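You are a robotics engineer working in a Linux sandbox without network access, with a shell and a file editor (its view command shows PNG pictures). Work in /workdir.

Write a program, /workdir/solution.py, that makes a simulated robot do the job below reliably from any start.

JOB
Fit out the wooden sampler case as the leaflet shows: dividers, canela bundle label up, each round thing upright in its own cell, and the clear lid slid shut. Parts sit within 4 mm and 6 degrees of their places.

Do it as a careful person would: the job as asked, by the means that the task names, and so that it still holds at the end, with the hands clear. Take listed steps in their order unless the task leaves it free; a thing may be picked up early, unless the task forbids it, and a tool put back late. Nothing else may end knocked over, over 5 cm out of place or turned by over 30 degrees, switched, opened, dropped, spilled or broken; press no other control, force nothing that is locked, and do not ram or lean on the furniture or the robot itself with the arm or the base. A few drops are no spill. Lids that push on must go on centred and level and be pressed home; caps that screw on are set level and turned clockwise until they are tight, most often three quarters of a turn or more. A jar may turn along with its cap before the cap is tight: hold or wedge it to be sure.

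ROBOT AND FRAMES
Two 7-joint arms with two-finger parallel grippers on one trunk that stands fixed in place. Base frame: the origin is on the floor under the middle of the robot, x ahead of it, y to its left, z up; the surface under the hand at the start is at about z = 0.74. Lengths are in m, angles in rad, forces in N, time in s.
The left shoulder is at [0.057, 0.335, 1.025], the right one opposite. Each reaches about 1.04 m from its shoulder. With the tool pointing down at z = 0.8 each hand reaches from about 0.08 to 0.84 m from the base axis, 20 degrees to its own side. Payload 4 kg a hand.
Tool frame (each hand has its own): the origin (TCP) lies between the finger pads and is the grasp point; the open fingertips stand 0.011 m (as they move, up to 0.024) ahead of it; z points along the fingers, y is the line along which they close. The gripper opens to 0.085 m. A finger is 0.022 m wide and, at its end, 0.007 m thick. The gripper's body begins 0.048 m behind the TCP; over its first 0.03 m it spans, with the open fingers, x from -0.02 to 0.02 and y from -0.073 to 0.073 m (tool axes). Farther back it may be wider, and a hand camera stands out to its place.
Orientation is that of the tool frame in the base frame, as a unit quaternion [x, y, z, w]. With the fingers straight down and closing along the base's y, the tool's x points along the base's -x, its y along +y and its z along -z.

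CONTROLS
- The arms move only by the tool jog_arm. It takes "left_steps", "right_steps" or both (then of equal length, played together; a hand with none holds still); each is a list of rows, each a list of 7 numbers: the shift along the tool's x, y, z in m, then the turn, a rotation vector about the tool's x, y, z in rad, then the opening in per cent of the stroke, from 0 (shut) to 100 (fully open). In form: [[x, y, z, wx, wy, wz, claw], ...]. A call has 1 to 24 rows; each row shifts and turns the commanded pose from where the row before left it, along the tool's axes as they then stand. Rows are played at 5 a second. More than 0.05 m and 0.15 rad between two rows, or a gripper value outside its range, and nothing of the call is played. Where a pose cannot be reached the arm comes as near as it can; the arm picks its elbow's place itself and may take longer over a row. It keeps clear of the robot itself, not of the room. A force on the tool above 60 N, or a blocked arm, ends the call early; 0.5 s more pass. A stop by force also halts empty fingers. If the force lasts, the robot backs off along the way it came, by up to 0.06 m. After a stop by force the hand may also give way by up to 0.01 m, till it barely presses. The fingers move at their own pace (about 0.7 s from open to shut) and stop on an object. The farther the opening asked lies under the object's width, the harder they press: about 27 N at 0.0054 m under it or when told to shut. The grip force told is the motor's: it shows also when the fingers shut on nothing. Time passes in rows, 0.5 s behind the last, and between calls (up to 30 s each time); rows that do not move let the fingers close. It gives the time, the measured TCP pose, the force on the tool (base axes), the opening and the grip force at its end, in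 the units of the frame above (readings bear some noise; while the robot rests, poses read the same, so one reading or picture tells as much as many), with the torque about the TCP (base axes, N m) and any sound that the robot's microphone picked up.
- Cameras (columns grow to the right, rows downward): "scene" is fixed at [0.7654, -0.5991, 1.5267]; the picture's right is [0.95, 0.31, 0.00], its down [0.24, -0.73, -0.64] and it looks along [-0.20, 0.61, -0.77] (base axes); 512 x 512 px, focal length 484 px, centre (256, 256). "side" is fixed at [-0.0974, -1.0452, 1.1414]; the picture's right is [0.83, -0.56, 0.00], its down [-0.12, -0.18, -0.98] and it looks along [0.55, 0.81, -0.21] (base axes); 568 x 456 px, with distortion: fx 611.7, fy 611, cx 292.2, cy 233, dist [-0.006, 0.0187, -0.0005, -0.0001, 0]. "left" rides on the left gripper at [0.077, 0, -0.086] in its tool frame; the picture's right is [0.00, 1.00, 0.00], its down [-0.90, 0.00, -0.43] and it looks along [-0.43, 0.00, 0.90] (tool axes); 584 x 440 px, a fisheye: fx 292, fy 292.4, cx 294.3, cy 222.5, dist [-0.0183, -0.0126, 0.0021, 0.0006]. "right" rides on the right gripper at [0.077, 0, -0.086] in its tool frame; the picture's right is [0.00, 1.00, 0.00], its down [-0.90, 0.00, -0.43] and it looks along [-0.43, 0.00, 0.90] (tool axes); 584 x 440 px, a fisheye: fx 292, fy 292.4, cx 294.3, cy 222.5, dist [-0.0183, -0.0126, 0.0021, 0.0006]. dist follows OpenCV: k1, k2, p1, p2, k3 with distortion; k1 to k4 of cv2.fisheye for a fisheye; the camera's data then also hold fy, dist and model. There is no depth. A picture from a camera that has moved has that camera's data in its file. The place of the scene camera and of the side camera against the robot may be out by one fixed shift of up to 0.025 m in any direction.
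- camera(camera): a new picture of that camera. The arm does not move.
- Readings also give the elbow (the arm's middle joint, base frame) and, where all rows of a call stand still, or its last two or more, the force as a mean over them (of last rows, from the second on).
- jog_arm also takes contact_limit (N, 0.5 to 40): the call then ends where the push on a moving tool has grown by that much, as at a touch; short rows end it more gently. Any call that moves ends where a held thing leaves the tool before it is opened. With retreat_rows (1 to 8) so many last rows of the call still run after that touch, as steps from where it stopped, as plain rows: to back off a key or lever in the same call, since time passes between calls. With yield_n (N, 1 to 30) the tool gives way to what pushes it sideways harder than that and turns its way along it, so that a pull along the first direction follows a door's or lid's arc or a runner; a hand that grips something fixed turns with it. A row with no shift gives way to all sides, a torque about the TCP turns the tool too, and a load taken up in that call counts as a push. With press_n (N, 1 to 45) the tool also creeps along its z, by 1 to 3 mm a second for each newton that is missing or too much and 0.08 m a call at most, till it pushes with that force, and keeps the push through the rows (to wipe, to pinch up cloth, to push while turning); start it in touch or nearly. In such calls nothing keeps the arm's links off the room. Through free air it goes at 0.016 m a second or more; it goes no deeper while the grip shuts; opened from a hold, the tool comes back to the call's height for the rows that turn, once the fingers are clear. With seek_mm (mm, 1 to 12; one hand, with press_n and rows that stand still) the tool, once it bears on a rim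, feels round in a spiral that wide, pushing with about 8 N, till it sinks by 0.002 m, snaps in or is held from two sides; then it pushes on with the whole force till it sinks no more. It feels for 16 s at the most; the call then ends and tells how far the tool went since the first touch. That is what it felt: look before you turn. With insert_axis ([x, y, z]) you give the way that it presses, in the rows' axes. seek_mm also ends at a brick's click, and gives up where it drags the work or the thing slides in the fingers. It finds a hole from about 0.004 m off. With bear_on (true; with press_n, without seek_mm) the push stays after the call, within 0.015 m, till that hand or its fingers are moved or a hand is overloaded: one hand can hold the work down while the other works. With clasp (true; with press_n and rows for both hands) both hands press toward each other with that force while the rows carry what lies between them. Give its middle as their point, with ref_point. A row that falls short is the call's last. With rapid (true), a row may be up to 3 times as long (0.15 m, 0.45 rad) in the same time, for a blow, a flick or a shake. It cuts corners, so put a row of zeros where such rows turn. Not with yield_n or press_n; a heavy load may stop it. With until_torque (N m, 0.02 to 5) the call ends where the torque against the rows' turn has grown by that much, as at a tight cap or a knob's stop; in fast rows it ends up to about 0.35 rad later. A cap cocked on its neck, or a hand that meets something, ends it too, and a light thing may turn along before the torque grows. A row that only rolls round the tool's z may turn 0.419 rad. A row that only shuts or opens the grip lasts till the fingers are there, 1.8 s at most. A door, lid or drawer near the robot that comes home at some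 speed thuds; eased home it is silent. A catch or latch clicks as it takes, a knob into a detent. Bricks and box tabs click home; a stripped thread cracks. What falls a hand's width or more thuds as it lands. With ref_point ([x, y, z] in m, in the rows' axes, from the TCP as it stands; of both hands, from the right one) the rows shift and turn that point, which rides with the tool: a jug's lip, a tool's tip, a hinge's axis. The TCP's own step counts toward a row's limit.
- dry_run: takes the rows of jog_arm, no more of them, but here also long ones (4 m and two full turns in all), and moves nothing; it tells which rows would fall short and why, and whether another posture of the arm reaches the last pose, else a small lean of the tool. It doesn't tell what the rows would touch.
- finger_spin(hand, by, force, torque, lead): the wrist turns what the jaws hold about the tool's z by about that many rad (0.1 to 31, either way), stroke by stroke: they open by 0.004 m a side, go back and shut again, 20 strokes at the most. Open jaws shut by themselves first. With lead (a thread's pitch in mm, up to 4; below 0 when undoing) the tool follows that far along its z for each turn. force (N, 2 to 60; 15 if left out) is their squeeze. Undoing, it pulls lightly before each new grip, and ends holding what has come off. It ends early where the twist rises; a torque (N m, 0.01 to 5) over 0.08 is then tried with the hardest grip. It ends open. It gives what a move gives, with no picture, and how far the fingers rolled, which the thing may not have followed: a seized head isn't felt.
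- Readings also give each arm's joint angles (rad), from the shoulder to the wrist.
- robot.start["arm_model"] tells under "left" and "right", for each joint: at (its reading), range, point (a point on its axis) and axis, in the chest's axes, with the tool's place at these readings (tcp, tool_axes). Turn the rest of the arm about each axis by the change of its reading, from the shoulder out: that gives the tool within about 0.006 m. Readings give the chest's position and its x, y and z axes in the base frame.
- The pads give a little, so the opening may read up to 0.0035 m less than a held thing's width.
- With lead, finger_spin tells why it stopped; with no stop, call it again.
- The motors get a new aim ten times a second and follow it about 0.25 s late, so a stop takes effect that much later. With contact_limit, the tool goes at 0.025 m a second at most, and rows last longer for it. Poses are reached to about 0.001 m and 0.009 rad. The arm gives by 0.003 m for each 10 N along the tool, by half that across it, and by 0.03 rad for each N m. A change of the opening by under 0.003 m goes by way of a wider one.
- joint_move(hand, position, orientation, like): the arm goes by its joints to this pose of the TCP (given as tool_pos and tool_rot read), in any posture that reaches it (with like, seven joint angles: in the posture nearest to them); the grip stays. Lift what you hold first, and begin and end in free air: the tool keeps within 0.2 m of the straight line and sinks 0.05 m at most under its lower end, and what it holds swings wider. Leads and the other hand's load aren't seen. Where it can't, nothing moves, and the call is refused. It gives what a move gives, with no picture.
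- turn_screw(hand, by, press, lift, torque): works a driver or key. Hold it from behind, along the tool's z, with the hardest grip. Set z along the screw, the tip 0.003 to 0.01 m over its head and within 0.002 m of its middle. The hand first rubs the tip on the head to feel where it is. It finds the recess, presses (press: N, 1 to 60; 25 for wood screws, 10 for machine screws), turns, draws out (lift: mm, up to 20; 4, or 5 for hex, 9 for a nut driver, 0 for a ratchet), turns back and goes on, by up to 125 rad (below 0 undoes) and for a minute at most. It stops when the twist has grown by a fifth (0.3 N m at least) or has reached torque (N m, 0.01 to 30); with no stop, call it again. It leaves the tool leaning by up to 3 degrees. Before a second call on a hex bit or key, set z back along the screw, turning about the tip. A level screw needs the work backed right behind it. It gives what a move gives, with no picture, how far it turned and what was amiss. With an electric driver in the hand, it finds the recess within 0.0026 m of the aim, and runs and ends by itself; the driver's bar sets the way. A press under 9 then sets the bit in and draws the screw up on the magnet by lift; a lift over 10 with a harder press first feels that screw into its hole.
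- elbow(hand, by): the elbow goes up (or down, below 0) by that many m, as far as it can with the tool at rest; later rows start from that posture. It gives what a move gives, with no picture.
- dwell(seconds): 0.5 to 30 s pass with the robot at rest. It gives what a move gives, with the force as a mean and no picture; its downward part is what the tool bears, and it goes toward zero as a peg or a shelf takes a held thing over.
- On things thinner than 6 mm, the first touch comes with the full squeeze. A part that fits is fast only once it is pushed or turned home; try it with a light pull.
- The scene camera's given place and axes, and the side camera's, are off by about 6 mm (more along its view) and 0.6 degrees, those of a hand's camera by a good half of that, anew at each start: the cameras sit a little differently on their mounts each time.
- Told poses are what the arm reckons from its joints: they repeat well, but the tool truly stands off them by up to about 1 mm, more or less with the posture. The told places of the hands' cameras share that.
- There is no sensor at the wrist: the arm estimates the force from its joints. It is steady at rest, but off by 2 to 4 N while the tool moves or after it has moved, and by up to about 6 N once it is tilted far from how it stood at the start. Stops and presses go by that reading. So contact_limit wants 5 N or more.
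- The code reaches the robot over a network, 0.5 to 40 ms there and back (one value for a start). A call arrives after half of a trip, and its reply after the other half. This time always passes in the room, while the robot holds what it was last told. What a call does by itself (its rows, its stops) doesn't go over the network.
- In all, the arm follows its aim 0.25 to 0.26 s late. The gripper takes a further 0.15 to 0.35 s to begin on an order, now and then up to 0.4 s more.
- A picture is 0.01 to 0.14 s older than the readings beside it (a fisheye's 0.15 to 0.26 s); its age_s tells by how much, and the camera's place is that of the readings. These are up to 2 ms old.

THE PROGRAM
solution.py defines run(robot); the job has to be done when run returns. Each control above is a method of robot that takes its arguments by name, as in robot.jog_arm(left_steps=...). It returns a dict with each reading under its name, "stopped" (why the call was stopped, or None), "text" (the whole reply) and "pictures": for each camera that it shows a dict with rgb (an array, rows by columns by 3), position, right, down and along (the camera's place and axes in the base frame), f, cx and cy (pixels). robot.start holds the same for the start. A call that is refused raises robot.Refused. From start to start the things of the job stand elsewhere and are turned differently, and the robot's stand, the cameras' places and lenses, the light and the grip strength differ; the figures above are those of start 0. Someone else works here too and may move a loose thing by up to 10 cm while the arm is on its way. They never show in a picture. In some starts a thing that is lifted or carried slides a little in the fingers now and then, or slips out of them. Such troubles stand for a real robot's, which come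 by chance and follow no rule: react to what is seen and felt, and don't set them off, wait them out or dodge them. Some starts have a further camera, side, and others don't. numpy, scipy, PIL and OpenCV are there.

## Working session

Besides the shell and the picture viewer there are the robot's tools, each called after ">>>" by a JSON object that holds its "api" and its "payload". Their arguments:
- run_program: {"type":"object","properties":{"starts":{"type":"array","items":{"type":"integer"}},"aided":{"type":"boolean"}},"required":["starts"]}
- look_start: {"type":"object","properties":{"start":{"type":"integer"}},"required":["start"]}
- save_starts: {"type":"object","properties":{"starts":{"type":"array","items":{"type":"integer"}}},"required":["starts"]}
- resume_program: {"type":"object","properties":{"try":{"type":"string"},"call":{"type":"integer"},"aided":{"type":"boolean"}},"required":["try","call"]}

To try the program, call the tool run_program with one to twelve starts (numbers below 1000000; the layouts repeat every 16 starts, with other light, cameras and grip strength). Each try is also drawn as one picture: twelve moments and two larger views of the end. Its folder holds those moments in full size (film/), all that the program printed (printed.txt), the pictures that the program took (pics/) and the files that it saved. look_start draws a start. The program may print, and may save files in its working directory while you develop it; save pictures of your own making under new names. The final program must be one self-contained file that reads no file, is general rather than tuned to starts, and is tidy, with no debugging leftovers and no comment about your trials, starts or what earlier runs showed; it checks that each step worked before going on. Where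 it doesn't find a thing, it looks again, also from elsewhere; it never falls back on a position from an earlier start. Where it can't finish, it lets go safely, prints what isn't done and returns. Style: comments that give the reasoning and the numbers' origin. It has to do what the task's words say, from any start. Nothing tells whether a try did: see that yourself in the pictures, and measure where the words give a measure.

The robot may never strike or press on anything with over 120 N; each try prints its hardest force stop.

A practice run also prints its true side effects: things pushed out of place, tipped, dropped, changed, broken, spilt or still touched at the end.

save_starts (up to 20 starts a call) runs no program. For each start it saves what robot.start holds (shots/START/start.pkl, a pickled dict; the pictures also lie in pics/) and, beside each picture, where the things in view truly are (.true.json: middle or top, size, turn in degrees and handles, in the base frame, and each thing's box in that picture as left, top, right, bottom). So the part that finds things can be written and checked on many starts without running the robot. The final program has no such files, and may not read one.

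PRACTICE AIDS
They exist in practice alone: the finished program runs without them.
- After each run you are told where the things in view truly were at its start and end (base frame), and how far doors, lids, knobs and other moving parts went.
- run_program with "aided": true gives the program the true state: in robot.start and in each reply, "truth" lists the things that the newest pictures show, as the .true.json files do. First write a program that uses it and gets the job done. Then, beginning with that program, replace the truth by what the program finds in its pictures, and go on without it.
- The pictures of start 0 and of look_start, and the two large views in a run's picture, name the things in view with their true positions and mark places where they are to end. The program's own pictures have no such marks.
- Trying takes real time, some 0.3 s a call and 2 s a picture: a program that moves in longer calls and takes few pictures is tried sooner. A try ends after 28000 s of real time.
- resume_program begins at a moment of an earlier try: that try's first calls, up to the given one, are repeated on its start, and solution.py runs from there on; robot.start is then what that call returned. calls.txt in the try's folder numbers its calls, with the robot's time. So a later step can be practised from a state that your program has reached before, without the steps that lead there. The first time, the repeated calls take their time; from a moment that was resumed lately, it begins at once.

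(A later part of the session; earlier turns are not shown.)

```bash
cd /workdir && sed -n 520,640p src/f_job.py; cat src/d_things.py
```

```text
        arm.settle(goal @ pose((0, 0, -45 * MM)))
        # A board that lies flat is so low that the tips must feel for what it lies on.
        beyond = 3 * MM * (apply(goal, (0, 0, fingertip(width)))[2] < apply(part.pose, part.body.skin)[:, 2].min() + 2 * MM)
        if arm.press(arm.lack(goal)[:3] + beyond * goal[:3, 2], limit=6, pace=0.07) > beyond + 3 * MM:
            raise Setback(f'the fingers met something at the {part.name}', lost=part)
        self.seize(arm, part, grip, width)
        arm.rise(25 * MM, rest=1)
        self.failed_pinches.pop()
        if part.period and best_rest(part, grip, width)[0]:
            arm = self.hand_over(arm)
        self.put_down(arm)

    def recover(self):
        """Free the hands, and find all that is lost."""
        room = self.room
        for arm in room.arms:
            if not arm.load and arm.claw < arm.opening - EMPTY:
                arm.grip(arm.opening + 5 * MM)
            if not np.allclose(arm.above(arm.aim, 0.06), arm.aim):
                self.withdraw(arm)
        for thing in (room.case, room.holder):
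            if thing.lost:
                room.put(thing, self.seek(thing, [self.vantage(thing.centre, [(0, 0, 0.28)])]))
                thing.lost = False
        for arm in room.arms:
            if arm.load:
                self.put_down(arm)
        for part in room.parts:
            if part.lost:
                self.locate(part)

    # ------------------------------------------------------------ the whole

    def install(self, part):
        """Take an upright part to its place, and look where it has come to stand."""
        room = self.room
        if part is room.lid and room.in_grooves():
            arm = self.take(part).arm
            self.slide_lid(arm)
        else:
            if part is room.lid:
                self.review()
            way = choose(room, part)
            if way is None or way.cost > COMFORT:
                site = better_site(room, part, way.cost if way else np.inf)
                print(part.name, way and round(way.cost, 1), 'site', site is not None and np.round([*site[:2, 3], yaw_of(site) / DEG], 2))
                if site is not None:
                    self.move_case(site)
            step = (self.set_bundle if part is room.bundle else self.set_lid if part is room.lid else
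                    self.set_pot if part in room.pots else self.set_long if part in room.dividers[:2] else self.set_short)
            way = self.fetch(part)
            arm = way.arm
            step(way)
        self.withdraw(arm)
        self.verify(part, arm.look())

    def advance(self, part):
        """Whatever brings a part nearer to its place, from how it lies now."""
        room, off = self.room, self.room.misplacement(part)
        if room.in_place(part):
            part.fitted = True
        elif part in (room.bundle, *room.pots) and part.upright and room.in_place(part, 18 * MM) and abs(off[2]) < 2 * MM:
            self.rake(part, part.pose[:3, :3] @ off[:3])
        elif part is room.lid and room.in_grooves() or part.upright and choose(room, part, placing=False):
            self.install(part)
        else:
            self.rescue(part)

    def attempt(self, action, *arguments):
        """Returns whether the action went through."""
        try:
            action(*arguments)
        except (Setback, self.robot.Refused) as trouble:
            print(f'Setback: {trouble}.', len(REC.log))
            return False
        return True

    def work(self):
        if not any(self.attempt(self.take_stock) for _ in range(3)):
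            return
        # A part takes two rounds if all goes well, and up to about eight after a bad fall.
        rounds = dict.fromkeys(self.room.parts, 16)
        while True:
            part = next((part for part in self.room.parts if not part.fitted), None)
            if part is None or not rounds[part]:
                return
            rounds[part] -= 1
            if self.attempt(self.recover):
                self.attempt(self.advance, part)

    def leave(self, arm):
        """Set down what the hand still holds, and take it out of the way."""
        if arm.load and not self.attempt(self.put_down, arm) and arm.load:
            arm.press(-0.3 * UP)
            self.let_go(arm, arm.load.pose, SPARE)
        elif arm.claw < arm.opening - EMPTY:
            arm.grip(arm.opening + 5 * MM)
        self.withdraw(arm)
        self.park(arm)


def note(what, thing, T, value):
    pass


def run(robot):
    job = Job(robot)
    job.work()
    for arm in sorted(job.room.arms, key=lambda arm: not arm.load):
        job.attempt(job.leave, arm)
    undone = [part.name for part in job.room.parts if not part.fitted]
    print('Not in place: ' + ', '.join(undone) + '.' if undone else 'The case is fitted out and shut.')


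# ---------------------------------------------------------------- the kit
# Sizes (mm) were measured on the parts. The case's frame is that of the leaflet's view from above:
# x to the right, y to the back, z up from the table. The lid comes in over the low front wall.

REACHABLE = (0.15, 1.25, -0.75, 0.8)        # x0, x1, y0, y1: more than the arms can reach
FLOOR, RIB_TOP, LEDGE, RIM = 6 * MM, 27 * MM, 46 * MM, 56 * MM
LID_TRAVEL = 146 * MM                       # from the nose on the ledge, 8 mm short of the lips, to shut


def case_shape():
    prisms = [box(-102, 102, -84, 84, 0, 6), box(-102, 102, 75, 84, 0, 56), box(-102, 102, -84, -75, 0, 46)]
    for s in (-1, 1):       # side wall up to the ledge, the groove's outer cheek, the lip over the groove
        prisms += [box(s * 93, s * 102, -84, 84, 0, 46), box(s * 97.5, s * 102, -84, 84, 0, 56),
                   box(s * 93, s * 102, -63, 84, 50, 56)]
    # Of its inner edges only those of the rim stand out; the groove's and the floor's lie in shade.
    return Shape(prisms, bevel=0.3, trusted=lambda p: (np.abs(p[:, :2]) > (101, 83)).any(1) | (p[:, 2] > 55)
                 | ((p[:, 2] > 45) & (p[:, 1] < -74)))


CASE = case_shape()


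def calibrate(groups, arms):
    """Find how each hand camera really sits, from the open pads and from the case.

    The pads tie the camera to the tool, the case's level rim of known size fixes its lean.
    `groups` are [views, pose]: views between which the case did not move. Returns the misfit.
    """
    def settle(x):
        for arm, mount in zip(arms, x[:12].reshape(2, 6)):
            arm.mount[:] = mount
        return [T @ flat(*step, z=0) for (_, T), step in zip(groups, x[12:].reshape(-1, 3))]

    def misfits(x):
        poses = settle(x)
        # The task puts the cameras about 3.5 mm and 0.35 degrees off.
        return np.concatenate([(o.shift(o.view.tool if k is None else poses[k]) - offset) * weight
                               for o, k, offset, weight in edges] + [x[:12] / np.tile(np.repeat([3 * MM, 0.3 * DEG], 3), 2)])

    x = np.r_[arms[0].mount, arms[1].mount, np.zeros(3 * len(groups))]
    for within in (1.5, 1.0) if x.any() else (10, 6, 4, 2.5, 1.5, 1.0):
        edges = []
        for k, T in enumerate(settle(x)):
            for view in groups[k][0]:
                for o, key in ((Outline(view, CASE, T, [view.hand], 2 * within + 2, WOOD), k),
                               (Outline(view, OPEN_PADS, view.tool, (), 2 * within + 2, BLACK), None)):
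                    if o.count:
                        offset, weight = o.found(within)
                        edges.append((o, key, offset, weight * o.outer))
        solution = least_squares(misfits, x, loss='cauchy', f_scale=within / 2, x_scale=MM, max_nfev=6)
        x = solution.x
    for group, T in zip(groups, settle(x)):
        group[1] = T
    return solution.cost / sum(weight.sum() for *_, weight in edges)


class Hold:
    """How a part is held (mm): its width between the pads, how far the tips reach below its top,
    how far its middle lies toward the camera, and how far off its place it is let go."""

    def __init__(self, width, depth, ahead=0, release=(0, 0, 0)):
        self.width, self.depth, self.ahead = width * MM, depth * MM, ahead * MM
        self.release = pose(np.array(release) * MM)


class Sign:
    """Points on a part (mm) with their normals that tell which way up it lies: the pictures show
    edges there, or else a colour that isn't the part's, to a degree above `least`. Where the
    repeating `pattern` is -1, a point should look plain."""

    def __init__(self, points, normals, edges, least, pattern=1):
        self.points, self.normals, self.edges, self.least = np.array(points) * MM, np.array(normals), edges, least
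        self.pattern = np.resize(pattern, len(points))

    def evidence(self, views, T, colour, covers):
        """Above 0 if the sign is seen where a part at T has it, below 0 if it's missing, 0 if hidden."""
        points, normals = apply(T, self.points), self.normals @ T[:3, :3].T
        total = weight = 0
        for view in views:
            pixels, sight = view.project(points), unit(view.eye - points)
            w = (np.clip(np.sum(sight * normals, 1) - 0.2, 0, 1) ** 2 * view.holds(pixels)
                 * ~hidden(view.eye, points + 3 * MM * sight, [view.hand, *covers], 0))
            image = view.grain[..., 0] if self.edges else 1 - view.owned(colour)
            total, weight = total + np.mean(w * (self.pattern * sample(image, pixels) - self.least)), weight + w.mean()
        return total / (weight + 0.03)


def rings(radii, z):
    return [(*point, z) for radius in radii for point in drum(radius, 0, 0, 16)[0]]


class Thing:
    """Something in the room: `face` is the level patch it is searched by, `look` the edges it is
    fitted by while it stands, `body` the prism it is traced and pinched by once it has fallen."""

    def __init__(self, name, shape, colour=None, face=None, look=None, place=None, period=np.pi,
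                 hold=None, body=None, sign=None):
        self.name, self.shape, self.colour, self.hold, self.sign = name, shape, colour, hold, sign
        self.face = face and Shape([face])
        self.look = look or shape
        self.body = body and Shape([body], step=8, least=1 + bool(period), limbs=True)
        self.place = place and pose((place[0] * MM, place[1] * MM, place[2] * MM), place[3] * DEG * UP)
        self.period = period        # the turn after which it looks the same; 0 for round things
        self.pose = None
        self.lost = False           # if so, its pose only tells where to begin looking
        self.fitted = False         # it has been seen in its place in the case

    @property
    def height(self):
        return self.shape.skin[:, 2].max()

    @property
    def centre(self):
        return apply(self.pose, (self.body or self.shape).middle)

    @property
    def upright(self):
        return self.pose[2, 2] > np.cos(1 * DEG)

    def turns(self):
        """The turns about its own axis that change nothing."""
        return [pose(turn=a * UP) for a in np.arange(0, 6.28, self.period or 7.5 * DEG)]

    def grips(self, tilt):
        """The tool in the thing's frame; a tilted pad's lower corner keeps to the hold's depth."""
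        tips = (-self.hold.ahead, 0, self.height - self.hold.depth + 11 * MM * abs(np.sin(tilt)))
        grip = hand_pose(tips, 0, tilt) @ pose((0, 0, -fingertip(self.hold.width)))
        return [grip, pose(turn=np.pi * UP) @ grip] if self.period > np.pi else [grip]

    def slack(self, shift, turn):
        """The freedoms of a thing that stands on a level surface."""
        return freedoms(x=shift, y=shift, yaw=turn) if self.period else freedoms(x=shift, y=shift)


def divider(name, length, place, notches=(), ahead=0, drop=0):
    """`notches` are the middles (x, z) of its half laps, which are 6 mm wide and 12 mm deep."""
    board = box(-length / 2, length / 2, -2, 2, 0, 24)
    points = [(x + a, y, z + b) for x, z in notches for a in (-2, 0, 2) for b in (-3, 0, 3) for y in (-2, 2)]
    sign = Sign(points, [(0, y / 2, 0) for _, y, _ in points], edges=True, least=0.5) if notches else None
    # The holder leaves the top 15 mm free for the fingers.
    return Thing(name, Shape([board], bevel=0.3, step=3, least=6), ((0.51, -0.29, -0.45), (0.06, 0.06, 0.5), 0.5),
                 place=place, hold=Hold(4, 13.5, ahead, (0, 0, drop)), body=board, sign=sign)


def pot(name, diameter, height, tint, cell, spread=(0.13, 0.13, 0.45), gloss=0.55, hollow=False):
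    prism, depth = drum(diameter / 2, 0, height), 15
    rim = Shape([prism], bevel=0.8, step=2.5, trusted=lambda points: points[:, 2] > 1)
    # The burner has a hollow top; tins and tubs have a bottom of bare metal or card.
    sign = Sign(rings((11, 13), height), UP, True, 0.24) if hollow else Sign(rings((8, 14), 0), -UP, False, 0.45)
    # The cells leave no room for the fingers: the tips stop 1.5 mm above the dividers (30 mm),
    # and the pot slides down the rest of the way between the pads.
    return Thing(name, Shape([prism], step=6), (tint, spread, gloss), prism, rim, (*cell, 6, 0), period=0,
                 hold=Hold(diameter, depth, release=(0, 0, 31.5 + depth - height - 6)),
                 body=drum(diameter / 2 - 0.3, 0, height, 24), sign=sign)


class Room:
    """What is known of the table and the things on it."""

    def __init__(self):
        self.arms = []
        self.area = np.array(REACHABLE)     # narrowed to the mat once that is seen
        self.walls = Thing('walls', None)
        self.case = Thing('case', CASE, WOOD, box(-102, 102, -84, 84, 0, 50), period=2 * np.pi)
        # The leaflet leans away on a stand; a wedge holds both. It is found by its bottom edge.
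        wedge = Shape([([(-3, 0), (196, 0), (196, 270)], -213, 213)], step=20, axes=np.roll(np.eye(3), 1, 1))
        self.leaflet = Thing('leaflet', wedge, (tuple(GREY), (0.07, 0.07, 0.45), 0), box(-210, 210, 0, 24, 0, 1))
        block = box(-40, 40, -70, 70, 0, 17)
        # Its four slots are 36 mm apart and 9 mm deep.
        comb = Shape([box(-40, 40, -70, 70, 0, 8)] + [box(-40, 40, max(y - 15, -70), min(y + 15, 70), 0, 17)
                                                      for y in range(-72, 73, 36)])
        self.holder = Thing('divider holder', comb, ((0.48, -0.02, -0.8), (0.12, 0.12, 0.45), 0), block, Shape([block]))
        bar = box(-87.5, 87.5, -14.5, 14.5, 0, 34)
        # The wrap is folded to a ridge across each end.
        wrapped = Shape([([(-87.5, 17), (-85, 0), (85, 0), (87.5, 17), (85, 34), (-85, 34)], -14.5, 14.5)],
                        bevel=3, axes=np.array([(1., 0, 0), (0, 0, 1), (0, -1, 0)]), limbs=True)
        # Opposite the label, two bare bars show through the wrap, which is pale between them.
        stripes = Sign([(x, y, 0) for x in range(-70, 71, 10) for y in (-10.5, -4, 4, 10.5)], -UP, False, 0.07, (1, -1, -1, 1))
        self.bundle = Thing('canela bundle', Shape([bar]), ((0.29, 0.09, 0), (0.09, 0.07, 0.35), 0), bar, wrapped,
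                            place=(0, 58, 6, 0), hold=Hold(29, 21, release=(0, -15, 0.5)), body=bar, sign=stripes)
        # In the order of the leaflet, which is also that of their slots in the holder.
        self.dividers = [divider('plain long divider', 185, (0, 37.2, 6, 0), drop=24.5),
                         divider('slotted long divider', 185, (0, -20.4, 6, 0), [(-31.6, 18), (31.6, 18)]),
                         divider('left short divider', 109, (-31.6, -20, 6, 90), [(0, 6)], ahead=18),
                         divider('right short divider', 109, (31.6, -20, 6, 90), [(0, 6)], ahead=18)]
        self.pots = [pot('copal tin', 38, 33, (-0.54, 0.34, 0.1), (-63.3, 8.5)),
                     pot('mirra tin', 38, 33, (0.38, -1.05, 0.1), (0, 8.5), spread=(0.11, 0.25, 0.45), gloss=0.65),
                     pot('rosa tin', 38, 33, (0.85, 0.42, -0.25), (63.3, 8.5), spread=(0.13, 0.09, 0.45)),
                     pot('champa tub', 36, 37, (-0.22, -0.17, 0.3), (-63.3, -48.5), spread=(0.08, 0.08, 0.35), gloss=0.1),
                     pot('clay burner', 40, 30, (0.8, -0.28, -0.55), (0, -48.5), spread=(0.09, 0.09, 0.6), gloss=0.1, hollow=True),
                     pot('pino tub', 36, 37, (0.68, 0.75, -0.4), (63.3, -48.5), gloss=0.15)]
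        # The clear plate barely shows, so the lid is followed by its handle, which is its origin.
        handle = box(-35, 35, -7.5, 7.5, 2.5, 18.5)
        self.lid = Thing('lid', Shape([handle, box(-96, 96, -7.5, 150.5, 0, 2.5)]), ((0.52, -0.14, -0.3), (0.13, 0.13, 0.55), 0),
                         handle, Shape([handle], bevel=2, step=2), place=(0, -75.5, 46, 0), period=2 * np.pi,
                         hold=Hold(15, 14), body=handle)
        self.parts = [self.bundle, *self.dividers, *self.pots, self.lid]
        self.things = [self.walls, self.leaflet, self.case, self.holder, *self.parts]

    def solids(self, *skip):
        return [(t.shape, t.pose) for t in self.things if t.pose is not None and not t.lost and t not in skip]

    def clearance(self, points, *skip):
        """The least distance from the points to any known thing, up to 30 mm."""
        least = 30 * MM
        for shape, T in self.solids(*skip):
            local = apply(inv(T), points)
            near = local[np.linalg.norm(local - shape.middle, axis=1) < shape.radius + least]
            if len(near):
                least = min(least, shape.distance(near).min())
        return least

    def map_table(self, views):
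        """The green mat covers the table, and the room's walls rise at its left and far edges."""
        mat = Overhead(views, MAT, 0, REACHABLE)
        green = mat.match > 0.35
        rows, columns = (np.flatnonzero(count > 0.3 * count.max()) for count in (green.sum(1), green.sum(0)))
        self.area = np.r_[mat.xs[rows[[0, -1]]], mat.ys[columns[[0, -1]]]]
        far, left = self.area[[1, 3]] / MM
        self.walls.shape = Shape([box(0, 1500, left, 1200, 0, 900), box(far, 1500, -1200, 1200, 0, 900)], step=500)
        self.walls.pose = flat(0, 0)

    def search(self, thing, views, yaws=None, skip=()):
        """The best match for a thing anywhere on the table that other things don't account for."""
        if yaws is None:
            yaws = np.arange(0, 180, 6) * DEG if thing.period else [0]
        plane = Overhead(views, thing.colour, thing.face.skin[:, 2].max(), self.area + (-0.02, 0, -0.02, 0),
                         self.solids(thing, self.walls, *skip))
        return plane.sweep(thing.face, yaws)

    def refit(self, thing, views, T, twists, outer_only=True):
        return fit(views, thing.look, T, twists, thing.colour, self.solids(thing, self.walls, self.lid), outer_only)

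    def find(self, thing, views, sure=False):
        """Search the table for a thing that stands on it. Returns its pose or None.

        Close views can be `sure`: they show a fallen pot's outline to differ from a standing one's.
        """
        carried = self.inside(thing)
        score, T = self.search(thing, views, skip=carried)
        if score < 0.25:
            return None
        if thing.pose is not None:
            T = nearest(T, thing.pose, thing.period and np.pi)
        T, agree = fit(views, thing.look, T, thing.slack(15 * MM, 7 * DEG), thing.colour,
                       self.solids(thing, self.walls, self.lid, *carried))
        return T if agree > (0.65 if sure else 0.3) else None

    def trace(self, part, views, reach):
        """The pose of a fallen part within reach of where it was last, or None if it isn't seen."""
        # All but the pots are pale brown, as are the floor and the bare table, so only pots are
        # looked for beside the mat; they are also the ones that roll.
        area = self.area + ((0, 0, 0, 0) if part.period else (-0.04, 0.04, -0.2, 0.04))
        area = np.clip(part.centre[[0, 0, 1, 1]] + reach * np.array([-1, 1, -1, 1]), area[[0, 0, 2, 2]], area[[1, 1, 3, 3]])
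        alike = [(t.body, t.pose) for t in self.parts if part.period and t.period and t is not part and not t.lost]
        firm = [(t.shape, t.pose) for t in (self.case, self.holder)]
        score, T = Trace(views, part.body, part.colour, area, alike, firm).anywhere()
        # Where there is none, the best match scores up to 0.5 for a board and 0.3 for a pot.
        note('trace', part, part.pose if T is None else T, score)
        return T if score > (0.55 if part.period else 0.35) else None

    def right_way_up(self, part, views, T):
        """Of the poses in which the part fills the same space as at T, the one that its sign bears out."""
        def merit(T):
            # Where the sign can't be seen, upright is the likeliest; a short divider fits its place no other way.
            prior = 1 if part in self.dividers[2:] and self.in_place(part, 8 * MM, T) else 0.01 * T[2, 2]
            return prior + (part.sign.evidence(views, T, part.colour, self.solids(part, self.walls, self.lid)) if part.sign else 0)

        middle = pose(part.body.middle)
        rolls = np.arange(0, 360, 90 if part in (self.bundle, self.lid) else 180) * DEG
        return max((T @ middle @ pose(turn=(roll, 0, 0)) @ inv(middle) for roll in rolls), key=merit)

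    def rested(self, part, T):
        """T, set level if it is within 9 degrees and 4 mm of lying flat on the mat or in the case."""
        axes = np.r_[T[:3, :3].T, -T[:3, :3].T]
        upward = axes[axes[:, 2].argmax()] if part.period or abs(T[2, 2]) > 0.7 else unit(UP - T[2, 2] * T[:3, 2])
        middle = pose(apply(T, part.body.middle))
        level = middle @ pose(turn=np.cross(upward, UP)) @ inv(middle) @ T
        foot = apply(level, part.shape.skin)[:, 2].min() - TABLE
        x, y = np.abs(apply(inv(self.case.pose), middle[:3, 3])[:2])
        ground = 0 if x > 102 * MM or y > 84 * MM else FLOOR
        return lifted(level, ground - foot) if upward[2] > np.cos(9 * DEG) and abs(foot - ground) < 4 * MM else T

    def misplacement(self, part, T=None):
        """The part's place as seen from where it is (or from T): a twist in its own frame."""
        T = part.pose if T is None else T
        return twist_of(inv(T) @ nearest(self.case.pose @ part.place, T, part.period))

    def in_place(self, part, shift=3 * MM, T=None):
        """The task allows 4 mm and 6 degrees; the rest is left for the error of the pictures."""
        off = self.misplacement(part, T)
        return np.linalg.norm(off[:3]) < shift and np.linalg.norm(off[3:]) < 4 * DEG

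    def follow(self, thing, views, shift=8 * MM, turn=4 * DEG):
        """(pose, agreement) of a thing that stands about where it is thought to."""
        slack, T = thing.slack(shift, turn), thing.pose
        if thing in self.dividers and self.in_place(thing, 8 * MM):
            # Between its ribs it has no play lengthwise, and its ends lie in shade.
            slack, T = slack[1:], T @ pose((self.misplacement(thing)[0], 0, 0))
        return self.refit(thing, views, T, slack, thing is not self.case)

    def in_grooves(self):
        """Whether the lid lies on the ledge with its nose under the lips."""
        x, y, z, *turn = self.misplacement(self.lid)
        return abs(x) < 6 * MM and y < LID_TRAVEL - 8 * MM and -4 * MM < z < 12 * MM and np.linalg.norm(turn) < 10 * DEG

    def inside(self, thing):
        """The parts that stand in the case or in the holder."""
        if thing.pose is None or thing not in (self.case, self.holder):
            return []
        bounds = thing.shape.skin.max(0)[:2]
        return [p for p in self.parts if p.pose is not None and all(p is not arm.load for arm in self.arms)
                and np.all(np.abs(apply(inv(thing.pose), p.pose[:3, 3])[:2]) < bounds)]

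    def put(self, thing, T):
        """Note a thing's pose; what stands in it goes along."""
        for part in self.inside(thing):
            part.pose = T @ inv(thing.pose) @ part.pose
        thing.pose = T

    def fill_holder(self, views):
        """Note the dividers in their slots; the long ones show which end of the holder is which."""
        def standing(T):
            return [T @ pose((0, (54 - 36 * k) * MM, 8 * MM)) for k in range(4)]

        def support(T):
            return sum(fit(views, d.look, slot, freedoms(y=2 * MM), d.colour)[1]
                       for d, slot in zip(self.dividers[:2], standing(T)))

        self.holder.pose = max((self.holder.pose @ turn for turn in self.holder.turns()), key=support)
        for part, slot in zip(self.dividers, standing(self.holder.pose)):
            part.pose = slot

    def plate_contrast(self, views, T):
        """How much greyer the mat is just inside than just outside the rim of a lid plate at T."""
        along = np.linspace(0.1, 0.9, 30)[:, None]
        corners = np.array([(-96, -7.5, 2), (-96, 150.5, 2), (96, 150.5, 2), (96, -7.5, 2)]) * MM
        steps = []
        for view, (a, b) in itertools.product(views, zip(corners, corners[1:])):
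            inward = unit(np.cross(b - a, UP))
            pixels = view.project(apply(T, np.array([a + along * (b - a) + k * MM * inward for k in (3, 5, -3, -5)])))
            tint = sample(view.tint, pixels) @ np.float32([0.7, 0.5, 0.3])
            clear = sample(view.free(self.solids(self.lid, self.walls)), pixels).min(0) > 0.9
            steps += list((tint[:2].mean(0) - tint[2:].mean(0))[clear])
        return np.mean(np.clip(steps, -0.1, 0.1)) if len(steps) > 20 else 0.0

    def face_lid(self, views, T, yaw):
        """The handle looks the same from both sides; the plate decides, or else the likelier yaw."""
        return max((T @ pose(turn=a * UP) for a in (0, np.pi)),
                   key=lambda T: self.plate_contrast(views, T) + (0 if yaw is None else 0.01 * np.cos(yaw_of(T) - yaw)))


def nearest(T, other, period):
    """T, turned about its own axis by whole periods (freely if 0) to come closest to the other."""
    turn = yaw_of(inv(T) @ other)
    return T @ pose(turn=(turn - wrap(turn, period) if period else turn) * UP)
```

```bash
cd /workdir && cat src/b_fit.py src/b_camera.py
```

```text
# ---------------------------------------------------------------- fitting shapes to pictures

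def freedoms(**spans):
    """Twists in a thing's own frame, one per freedom, each as long as the range to be searched."""
    return np.array([np.eye(6)[('x', 'y', 'z', 'roll', 'pitch', 'yaw').index(name)] * span
                     for name, span in spans.items()])


def fit(views, shape, T, twists, colour, covers=(), outer_only=True):
    """Move a shape within the twists' range until its edges lie on those in the views.

    Returns the pose and the share of its visible edges that the pictures bear out.
    """
    def outlines(reach):
        found = [Outline(v, shape, T, [v.hand, *covers], r, colour) for v, r in zip(views, reach)]
        return [o for o in found if o.count]

    # First by vote over a shrinking grid, which neighbouring edges cannot mislead ...
    scales = np.array([v.focal[0] / np.linalg.norm(apply(T, shape.middle) - v.eye) for v in views])
    extent = np.linalg.norm(twists[:, :3].sum(0)) + shape.radius * np.linalg.norm(twists[:, 3:].sum(0))
    grid = np.array(list(itertools.product(np.linspace(-1, 1, 9 if len(twists) < 4 else 7), repeat=len(twists))))
    size = 1.0
    while size * extent * scales.max() > 3:
        votes = -0.05 * np.sum(grid ** 2, 1)
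        seen = outlines(np.ceil(np.minimum(size * extent * scales, 70)) + 2)
        for o in seen:
            use = np.flatnonzero(o.outer | (not outer_only))
            use = use[::1 + len(use) * len(seen) // 400]
            if len(use):
                shifts = o.rates(T, twists * size)[use]
                blur = max(0.7, np.median(np.linalg.norm(shifts, axis=1)) / 7) / o.PITCH
                response = cv2.GaussianBlur(o.response[use] ** 2, (0, 1), blur) * np.sqrt(blur)
                index = np.clip((grid @ shifts.T - o.offsets[0]) / o.PITCH + 0.5, 0, len(o.offsets) - 1)
                votes += response[np.arange(len(use)), index.astype(int)].sum(1)
        T = T @ nudge(grid[votes.argmax()] @ twists * size)
        size /= 3
    # ... then by least squares, heeding stray edges less and less.
    agree = np.zeros(1)
    for within in (2.5, 1.5, 1.0):
        seen = outlines([5] * len(views))
        if not seen:
            break
        rates = np.concatenate([o.rates(T, twists) for o in seen])
        offsets, weights = np.concatenate([o.found(within) for o in seen], 1)
        use = np.concatenate([o.outer | (not outer_only) for o in seen])
        if use.sum() < 6:
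            break
        step = np.zeros(len(twists))
        for _ in range(4):
            w = use * weights / (1 + ((rates @ step - offsets) / (within / 2)) ** 2)
            step = np.linalg.solve(rates.T @ (rates * w[:, None]) + np.eye(len(twists)), rates.T @ (w * offsets))
        T = T @ nudge(step @ twists)
        agree = (weights * (np.abs(rates @ step - offsets) < 1.2))[use]
    return T, agree.mean()


class Overhead:
    """What the views show of a level plane, as a map over an area (x0, x1, y0, y1)."""

    CELL = 3 * MM

    def __init__(self, views, colour, height, area, known=()):
        self.xs, self.ys = np.arange(area[0], area[1], self.CELL), np.arange(area[2], area[3], self.CELL)
        plane = np.stack(np.broadcast_arrays(self.xs[:, None], self.ys[None], TABLE + height), -1)
        total = weight = np.zeros(plane.shape[:2])
        for view in views:
            pixels = view.project(plane)
            # Steep views count far more: they show tops, not sides.
            w = sample(view.free(known), pixels) * np.clip(unit(view.eye - plane)[..., 2], 0, 1) ** 4
            total, weight = total + w * sample(view.likeness(colour), pixels), weight + w
        self.seen = np.float32(weight > 0.03)
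        self.match = np.float32(total / np.maximum(weight, 0.03)) * self.seen

    def sweep(self, face, yaws, allowed=None):
        """Best (score, pose) for a patch of the face's outline that matches inside and not around."""
        half = int((face.radius + np.linalg.norm(face.middle[:2]) + 18 * MM) / self.CELL)
        steps = np.arange(-half, half + 1) * self.CELL
        square = np.stack(np.broadcast_arrays(steps[:, None], steps[None], face.middle[2]), -1)
        best = -1, None
        for yaw in yaws:
            turned = square @ pose(turn=yaw * UP)[:3, :3]
            A, b = face.planes[0]
            distance = (turned @ A[:-2].T - b[:-2]).max(-1)
            inside, around = (np.float32(m / m.sum()) for m in (distance < 0, np.abs(distance - 10 * MM) < 6 * MM))
            sums = [cv2.filter2D(image, -1, kernel, borderType=cv2.BORDER_CONSTANT) for image, kernel in
                    ((self.match, inside), (self.seen, inside), (self.match, around), (self.seen, around))]
            score = sums[0] / np.maximum(sums[1], 0.7) - sums[2] / np.maximum(sums[3], 0.3)
            if allowed is not None:
                score = score * allowed(self.xs[:, None], self.ys[None])
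            i, j = np.unravel_index(score.argmax(), score.shape)
            if score[i, j] > best[0]:
                best = score[i, j], flat(self.xs[i], self.ys[j], yaw)
        return best


class Trace:
    """Finds a convex thing that may lie any way, by breeding poses that the views bear out."""

    # Per round: the size of a change (mm), how many poses go on, and how many changes each one tries.
    ROUNDS = ((8, 200, 12), (6, 200, 12), (5, 150, 16), (4, 120, 16), (3, 100, 20), (2.5, 80, 20),
              (2, 60, 25), (1.5, 40, 30), (1, 24, 30), (0.7, 12, 40), (0.5, 6, 60))

    def __init__(self, views, shape, colour, area, masked, firm):
        """`masked` solids are cut out of the views; `firm` ones can't be entered and account for their own edges."""
        self.views, self.shape, self.area, self.firm = views, shape, area, firm
        self.random = np.random.default_rng(0)
        self.points, self.normals = shape.facets()
        half = np.ptp(shape.skin, axis=0) / 2
        # A turn by these angles moves the thing's far corners as much as a unit shift does.
        self.scales = np.r_[1, 1, 1, 1.5 / np.sqrt(half @ half - half ** 2)]
        self.clues = []
        for view in views:
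            # Mat and wood speak against a pose far more than a label or a glint does.
            own, ground = view.owned(colour), np.maximum(view.likeness(MAT), view.likeness(WOOD))
            near = 0.3 + 0.7 * cv2.dilate(cv2.blur(own, (3, 3)), np.ones((7, 7)))
            for pixel in (p for solid in firm for p in Outline(view, *solid).pixels):
                cv2.circle(near, np.int32(pixel + 0.5).tolist(), 3, 0.3, -1)
            usable = view.free(masked) * (self.outside(view.on_plane(view.pixels, TABLE)).max(-1) < 0)
            self.clues.append(np.dstack([own - (1 - own) * (0.12 + 0.4 * ground), near[..., None] * view.grain[..., 1:]])
                              * usable[..., None])

    def score(self, poses, clues):
        """For each pose, how well its face shows the colour and its edges lie along those seen."""
        edges, first, second = self.shape.edges
        crease, along = np.sum(first * second, 1) < 0.7, unit(np.cross(first, second))
        turned, places = poses[:, :3, :3].transpose(0, 2, 1), poses[:, None, :3, 3]
        faces, lines, directions = self.points @ turned + places, edges @ turned + places, along @ turned
        total = 0
        for view, clue in zip(self.views, clues):
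            eye = (view.eye - places) @ poses[:, :3, :3]
            shown = np.maximum(np.sum(unit(eye - self.points) * self.normals, 2), 0)
            # On average a convex thing shows a quarter of its surface.
            fill = np.sum(shown * sample(clue, view.project(faces))[..., 0], 1) / (len(self.points) / 4)
            a, b = (np.sum((eye - edges) * side, 2) > 0 for side in (first, second))
            weight = (a != b) + 0.6 * (a & b & crease)
            k = np.nonzero(weight)
            pixels = view.project(lines[k])
            x, y = unit(view.project(lines[k] + MM * directions[k]) - pixels).T
            hit = np.sum(sample(clue, pixels)[:, 1:] * np.c_[x * x - y * y, 2 * x * y], 1)
            total += 0.3 * fill + np.bincount(k[0], weight[k] * hit, len(poses)) / np.maximum(weight.sum(1), 1)
        # It can't lie in the table, in a firm solid or off the area; each mm beyond the first costs.
        wrong = [TABLE - faces[..., 2], self.outside(faces.mean(1))]
        wrong += [-shape.distance(apply(inv(T), faces[:, ::3])) for shape, T in self.firm]
        return total / len(self.views) - 0.05 * np.maximum(np.concatenate(wrong, 1).max(1) / MM - 1, 0)

    def outside(self, points):
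        return np.concatenate([self.area[[0, 2]] - points[..., :2], points[..., :2] - self.area[[1, 3]]], -1)

    def offspring(self, poses, size, count):
        """Random changes of each pose about the thing's middle; the first is no change."""
        shape = len(poses), count, 6
        twists = self.random.normal(size=shape) * self.random.random(shape) * self.scales * size
        twists[:, 0] = 0
        steps = stacked(Rotation.from_rotvec(twists[..., 3:].reshape(-1, 3)), self.shape.middle,
                        self.shape.middle + twists[..., :3].reshape(-1, 3))
        return poses[:, None] @ steps.reshape(*shape[:2], 4, 4)

    def breed(self, poses, rounds):
        for size, keep, count in rounds:
            clues = [cv2.GaussianBlur(clue, (0, 0), 0.3 + size / 2) * np.float32([1, 1 + size / 5, 1 + size / 5])
                     for clue in self.clues]
            poses = self.offspring(poses[np.argsort(-self.score(poses, clues))[:keep]], size * MM, count)
            scores = self.score(poses.reshape(-1, 4, 4), clues).reshape(-1, count)
            poses = poses[np.arange(len(poses)), scores.argmax(1)]
        return scores.max(), poses[scores.max(1).argmax()]

    def anywhere(self):
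        """(score, pose) of the best match in the area, lying on the table or on what stands there."""
        seeds = [np.zeros((0, 3))]
        for view, clue in zip(self.views, self.clues):
            pixels = np.argwhere(cv2.blur(clue[..., 0], (3, 3)) > 0.3)[:, ::-1]
            if len(pixels):
                seeds.append(view.on_plane(self.random.choice(pixels, 20000), TABLE + self.random.uniform(0, 0.06, (20000, 1))))
        seeds = np.concatenate(seeds)
        seeds = seeds[self.outside(seeds).max(1) < 0]
        if not len(seeds):
            return 0.0, None
        # A long thing can lie only as steeply as the case is high.
        steepest = min(np.pi / 2, 0.05 / np.ptp(self.shape.skin[:, 0]))
        turns = Rotation.from_euler('ZYX', self.random.uniform(-1, 1, (8000, 3)) * (np.pi, steepest, np.pi))
        return self.breed(stacked(turns, self.shape.middle, self.random.choice(seeds, 8000)), self.ROUNDS)

    def near(self, T):
        """(score, pose) of the best match within about 10 mm of a pose."""
        return self.breed(self.offspring(T[None], 6 * MM, 1000)[0], self.ROUNDS[4:])


# ---------------------------------------------------------------- pictures

# The hand camera in the tool frame, from the task: its axes are right, down and along.
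CAMERA = np.eye(4)
CAMERA[:3] = np.c_[(0, 1, 0), (-0.9021, 0, -0.4315), (-0.4315, 0, 0.9021), (0.077, 0, -0.086)]
MAT_HUE = np.array([-0.19, -0.19])      # log(R/G) and log(B/G) of the green mat in white light
# A colour is (tint, spread, gloss). The tint is log(R/G), log(B/G) and log(G) less those of the mat,
# as measured on the things themselves; gloss is how far toward white a highlight may pale it.
GREY = np.float32([0.21, 0.12, 0.3])
MAT = ((0, 0, -0.2), (0.1, 0.09, 0.9), 0)
WOOD = ((0.62, -0.2, -0.6), (0.17, 0.2, 0.8), 0.2)
BLACK = ((0.1, 0.1, -1.9), (0.6, 0.6, 0.7), 0)


class View:
    """One fisheye picture of a hand camera, with the way from the base frame into it."""

    def __init__(self, picture, tool, mount, gripper):
        self.tool, self.hand = tool, (gripper, tool)
        self.mount = mount          # shared with the arm, so a calibration reaches older views too
        self.matches = {}
        self.focal = np.array([picture['f'], picture['fy']])
        self.centre = np.array([picture['cx'], picture['cy']])
        self.dist = picture['dist']
        self.rgb = np.asarray(picture['rgb'], np.float32)
        # Colours are taken against the mat in the same picture, which cancels cast and exposure.
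        log = np.log(cv2.GaussianBlur(self.rgb, (0, 0), 0.7) + 4)
        tint = np.dstack([log[..., 0] - log[..., 1], log[..., 2] - log[..., 1], log[..., 1]])
        some = tint[::3, ::3].reshape(-1, 3)
        some = some[some[:, 2] > np.log(45)]
        mat = np.r_[MAT_HUE, np.log(150)]
        for reach in (0.16, 0.12, 0.08):
            near = some[np.linalg.norm(some[:, :2] - mat[:2], axis=1) < reach]
            if len(near) > 50:
                mat = np.median(near, 0)
        self.tint = (tint - mat).astype(np.float32)
        self.gain = 150 / np.exp(mat[2])

    @property
    def pose(self):
        return self.tool @ CAMERA @ nudge(self.mount)

    @property
    def eye(self):
        return self.pose[:3, 3]

    @property
    def pixels(self):
        return np.indices(self.rgb.shape[:2])[::-1].transpose(1, 2, 0)

    def bend(self, angle):
        k, square = self.dist, angle * angle
        return 1 + square * (k[0] + square * (k[1] + square * (k[2] + square * k[3])))

    def project(self, points):
        local = apply(inv(self.pose), points)
        side = np.maximum(np.hypot(local[..., 0], local[..., 1]), 1e-9)
        angle = np.minimum(np.arctan2(side, local[..., 2]), 1.5)
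        return local[..., :2] * (angle * self.bend(angle) / side)[..., None] * self.focal + self.centre

    def on_plane(self, pixels, z):
        q = (pixels - self.centre) / self.focal
        angle = bent = np.maximum(np.linalg.norm(q, axis=-1, keepdims=True), 1e-9)
        for _ in range(6):
            angle = bent / self.bend(angle)
        rays = np.concatenate([q * np.sin(angle) / bent, np.cos(angle)], -1) @ self.pose[:3, :3].T
        return self.eye + rays * (z - self.eye[2]) / np.minimum(rays[..., 2:], -1e-3)

    def holds(self, pixels, border=4):
        """Whether pixels lie in the picture and inside the lens's image circle."""
        size = np.array(self.rgb.shape[1::-1])
        return (np.all((pixels > border) & (pixels < size - 1 - border), -1)
                & (np.linalg.norm(pixels - self.centre, axis=-1) < size[0] / 2 - border))

    def likeness(self, colour):
        """Per pixel, 0 to 1, how well it matches a colour."""
        if colour not in self.matches:
            tint, spread, gloss = np.float32(colour[0]), np.float32(colour[1]), colour[2]
            off, paler = (self.tint - tint) / spread, (GREY - tint) / spread
            off -= np.clip(off @ paler / (paler @ paler + 1e-6), 0, gloss)[..., None] * paler
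            self.matches[colour] = np.exp(-0.5 * np.sum(off * off, -1))
        return self.matches[colour]

    def owned(self, colour):
        """Per pixel, 0 to 1, whether it may belong to a thing of this colour, lit or in shade."""
        return np.minimum(2 * self.likeness((colour[0], (*colour[1][:2], 0.7), colour[2])), 1)

    def grain(self):
        """Per pixel: how much of an edge it is (0 to 1), and that times cos and sin of twice its direction."""
        smooth = cv2.GaussianBlur(np.log(self.rgb + 12), (0, 0), 0.8)
        gx, gy = (cv2.Sobel(smooth, -1, *order) / 8 for order in ((1, 0), (0, 1)))
        xx, yy, xy = (np.sum(a * b, 2) for a, b in ((gx, gx), (gy, gy), (gx, gy)))
        slope = np.sqrt(xx + yy + 1e-9)
        return np.dstack([xx + yy, yy - xx, -2 * xy]) / (slope * (slope + 0.08))[..., None]

    def free(self, solids):
        """Mask of the pixels that show neither the hand nor any of the solids."""
        mask = self.holds(self.pixels).astype(np.uint8)
        for shape, T in [self.hand, *solids]:
            for part in shape.parts:
                points = apply(T, part)
                ahead = unit(points - self.eye) @ self.pose[:3, 2] > 0.1
                if ahead.sum() > 2:
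                    cv2.fillConvexPoly(mask, cv2.convexHull(np.int32(self.project(points[ahead]))), 0)
        return cv2.erode(mask, np.ones((5, 5))).astype(np.float32)


def sample(image, pixels):
    """The image at an array of pixels; OpenCV wants them as a sheet of moderate size."""
    count = pixels[..., 0].size
    sheet = np.resize(pixels.astype(np.float32), (count // 256 + 1, 256, 2))
    values = cv2.remap(image, sheet, None, cv2.INTER_LINEAR, borderMode=cv2.BORDER_REPLICATE)
    return values.reshape(-1, *image.shape[2:])[:count].reshape(pixels.shape[:-1] + image.shape[2:])


def hidden(eye, points, solids, grow):
    """Whether any of the (shape, pose) solids covers each point."""
    out = np.zeros(len(points), bool)
    for shape, T in solids:
        back = inv(T)
        out |= shape.blocks(apply(back, eye), apply(back, points), grow)
    return out


class Outline:
    """The edges that a shape at a pose shows in a view, and what the picture holds across each."""

    PITCH = 0.5     # px between the samples of a profile

    def __init__(self, view, shape, T, covers=(), reach=4, colour=None):
        self.view = view
        eye = apply(inv(T), view.eye)
        points, first, second = shape.edges
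        sight = unit(eye - points)
        facing = np.c_[np.sum(sight * first, 1), np.sum(sight * second, 1)]
        along = unit(np.cross(first, second))
        across = unit(np.cross(along, sight))
        across *= np.sign(np.sum(across * (first + second), 1))[:, None]
        rim = facing.min(1) < 0.02       # a face seen this flatly is no wider than a line
        # A rounded edge shows its outline where the line of sight grazes it, a crease at its middle.
        core = points - shape.bevel * (first + second) / (1 + np.sum(first * second, 1))[:, None]
        shown = core + shape.bevel * np.where(rim[:, None], across, unit(first + second))
        pixels = view.project(apply(T, shown))
        keep = (facing.max(1) > 0.02) & view.holds(pixels) & (rim | (np.sum(first * second, 1) < 0.7))
        keep[keep] = ~shape.blocks(eye, points[keep] + 0.2 * MM * (first + second)[keep])
        keep[keep] = ~hidden(view.eye, apply(T, (points + 3 * MM * sight)[keep]), covers, 1 * MM)
        self.points, self.pixels, across = shown[keep], pixels[keep], across[keep]
        self.count = len(self.points)
        self.normals = np.zeros((0, 2))
        self.offsets = np.arange(-reach, reach + 0.1, self.PITCH)
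        self.strength = self.response = np.zeros((0, len(self.offsets)))
        self.outer = np.zeros(0, bool)
        if not self.count:
            return
        tangents = unit(view.project(apply(T, self.points + along[keep] * MM)) - self.pixels)
        self.normals = tangents[:, ::-1] * (1, -1)
        outward = view.project(apply(T, self.points + across * MM)) - self.pixels
        self.normals *= np.sign(np.sum(self.normals * outward, 1))[:, None]
        beyond = self.points + across * 1.5 * MM
        self.outer = rim[keep] & ~shape.blocks(eye, eye + 3 * (beyond - eye))

        steps = np.arange(-reach - 2, reach + 2.1, self.PITCH)
        line = self.pixels[:, None] + steps[:, None] * self.normals[:, None]

        def profile(image):
            return np.mean([sample(image, line + k * tangents[:, None]) for k in (-2, -1, 0, 1, 2)], 0)

        colours = profile(view.rgb) * view.gain
        self.strength = np.linalg.norm(colours[:, 6:-2] - colours[:, 2:-6], axis=2)
        self.response = self.strength / (self.strength + 25)
        if colour:
            like = profile(view.likeness(colour))
            fall = np.clip(like[:, :-8] - like[:, 8:], 0, 1)
            self.response[self.outer] *= 0.3 + 2 * fall[self.outer]

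    def shift(self, T):
        """How far (px) each edge point moves across its edge when the shape stands at T."""
        return np.sum((self.view.project(apply(T, self.points)) - self.pixels) * self.normals, 1)

    def rates(self, T, twists):
        return np.array([self.shift(T @ nudge(t * 1e-2)) for t in twists]).T / 1e-2

    def found(self, within):
        """Offset (px) and weight of the picture's edge next to each expected one."""
        s = self.strength
        peak = (s[:, 1:-1] >= s[:, :-2]) & (s[:, 1:-1] > s[:, 2:])
        merit = peak * self.response[:, 1:-1] * np.exp(-0.5 * (self.offsets[1:-1] / within) ** 2)
        rows, k = np.arange(self.count), merit.argmax(1) + 1
        before, at, after = s[rows, k - 1], s[rows, k], s[rows, k + 1]
        fine = 0.5 * (before - after) / np.minimum(before - 2 * at + after, -1e-6)
        offset = self.offsets[k] + self.PITCH * np.clip(fine, -0.5, 0.5)
        weight = np.clip((at - 6) / 25, 0, 1) * (merit.max(1) > 0.02)
        return offset, weight
```

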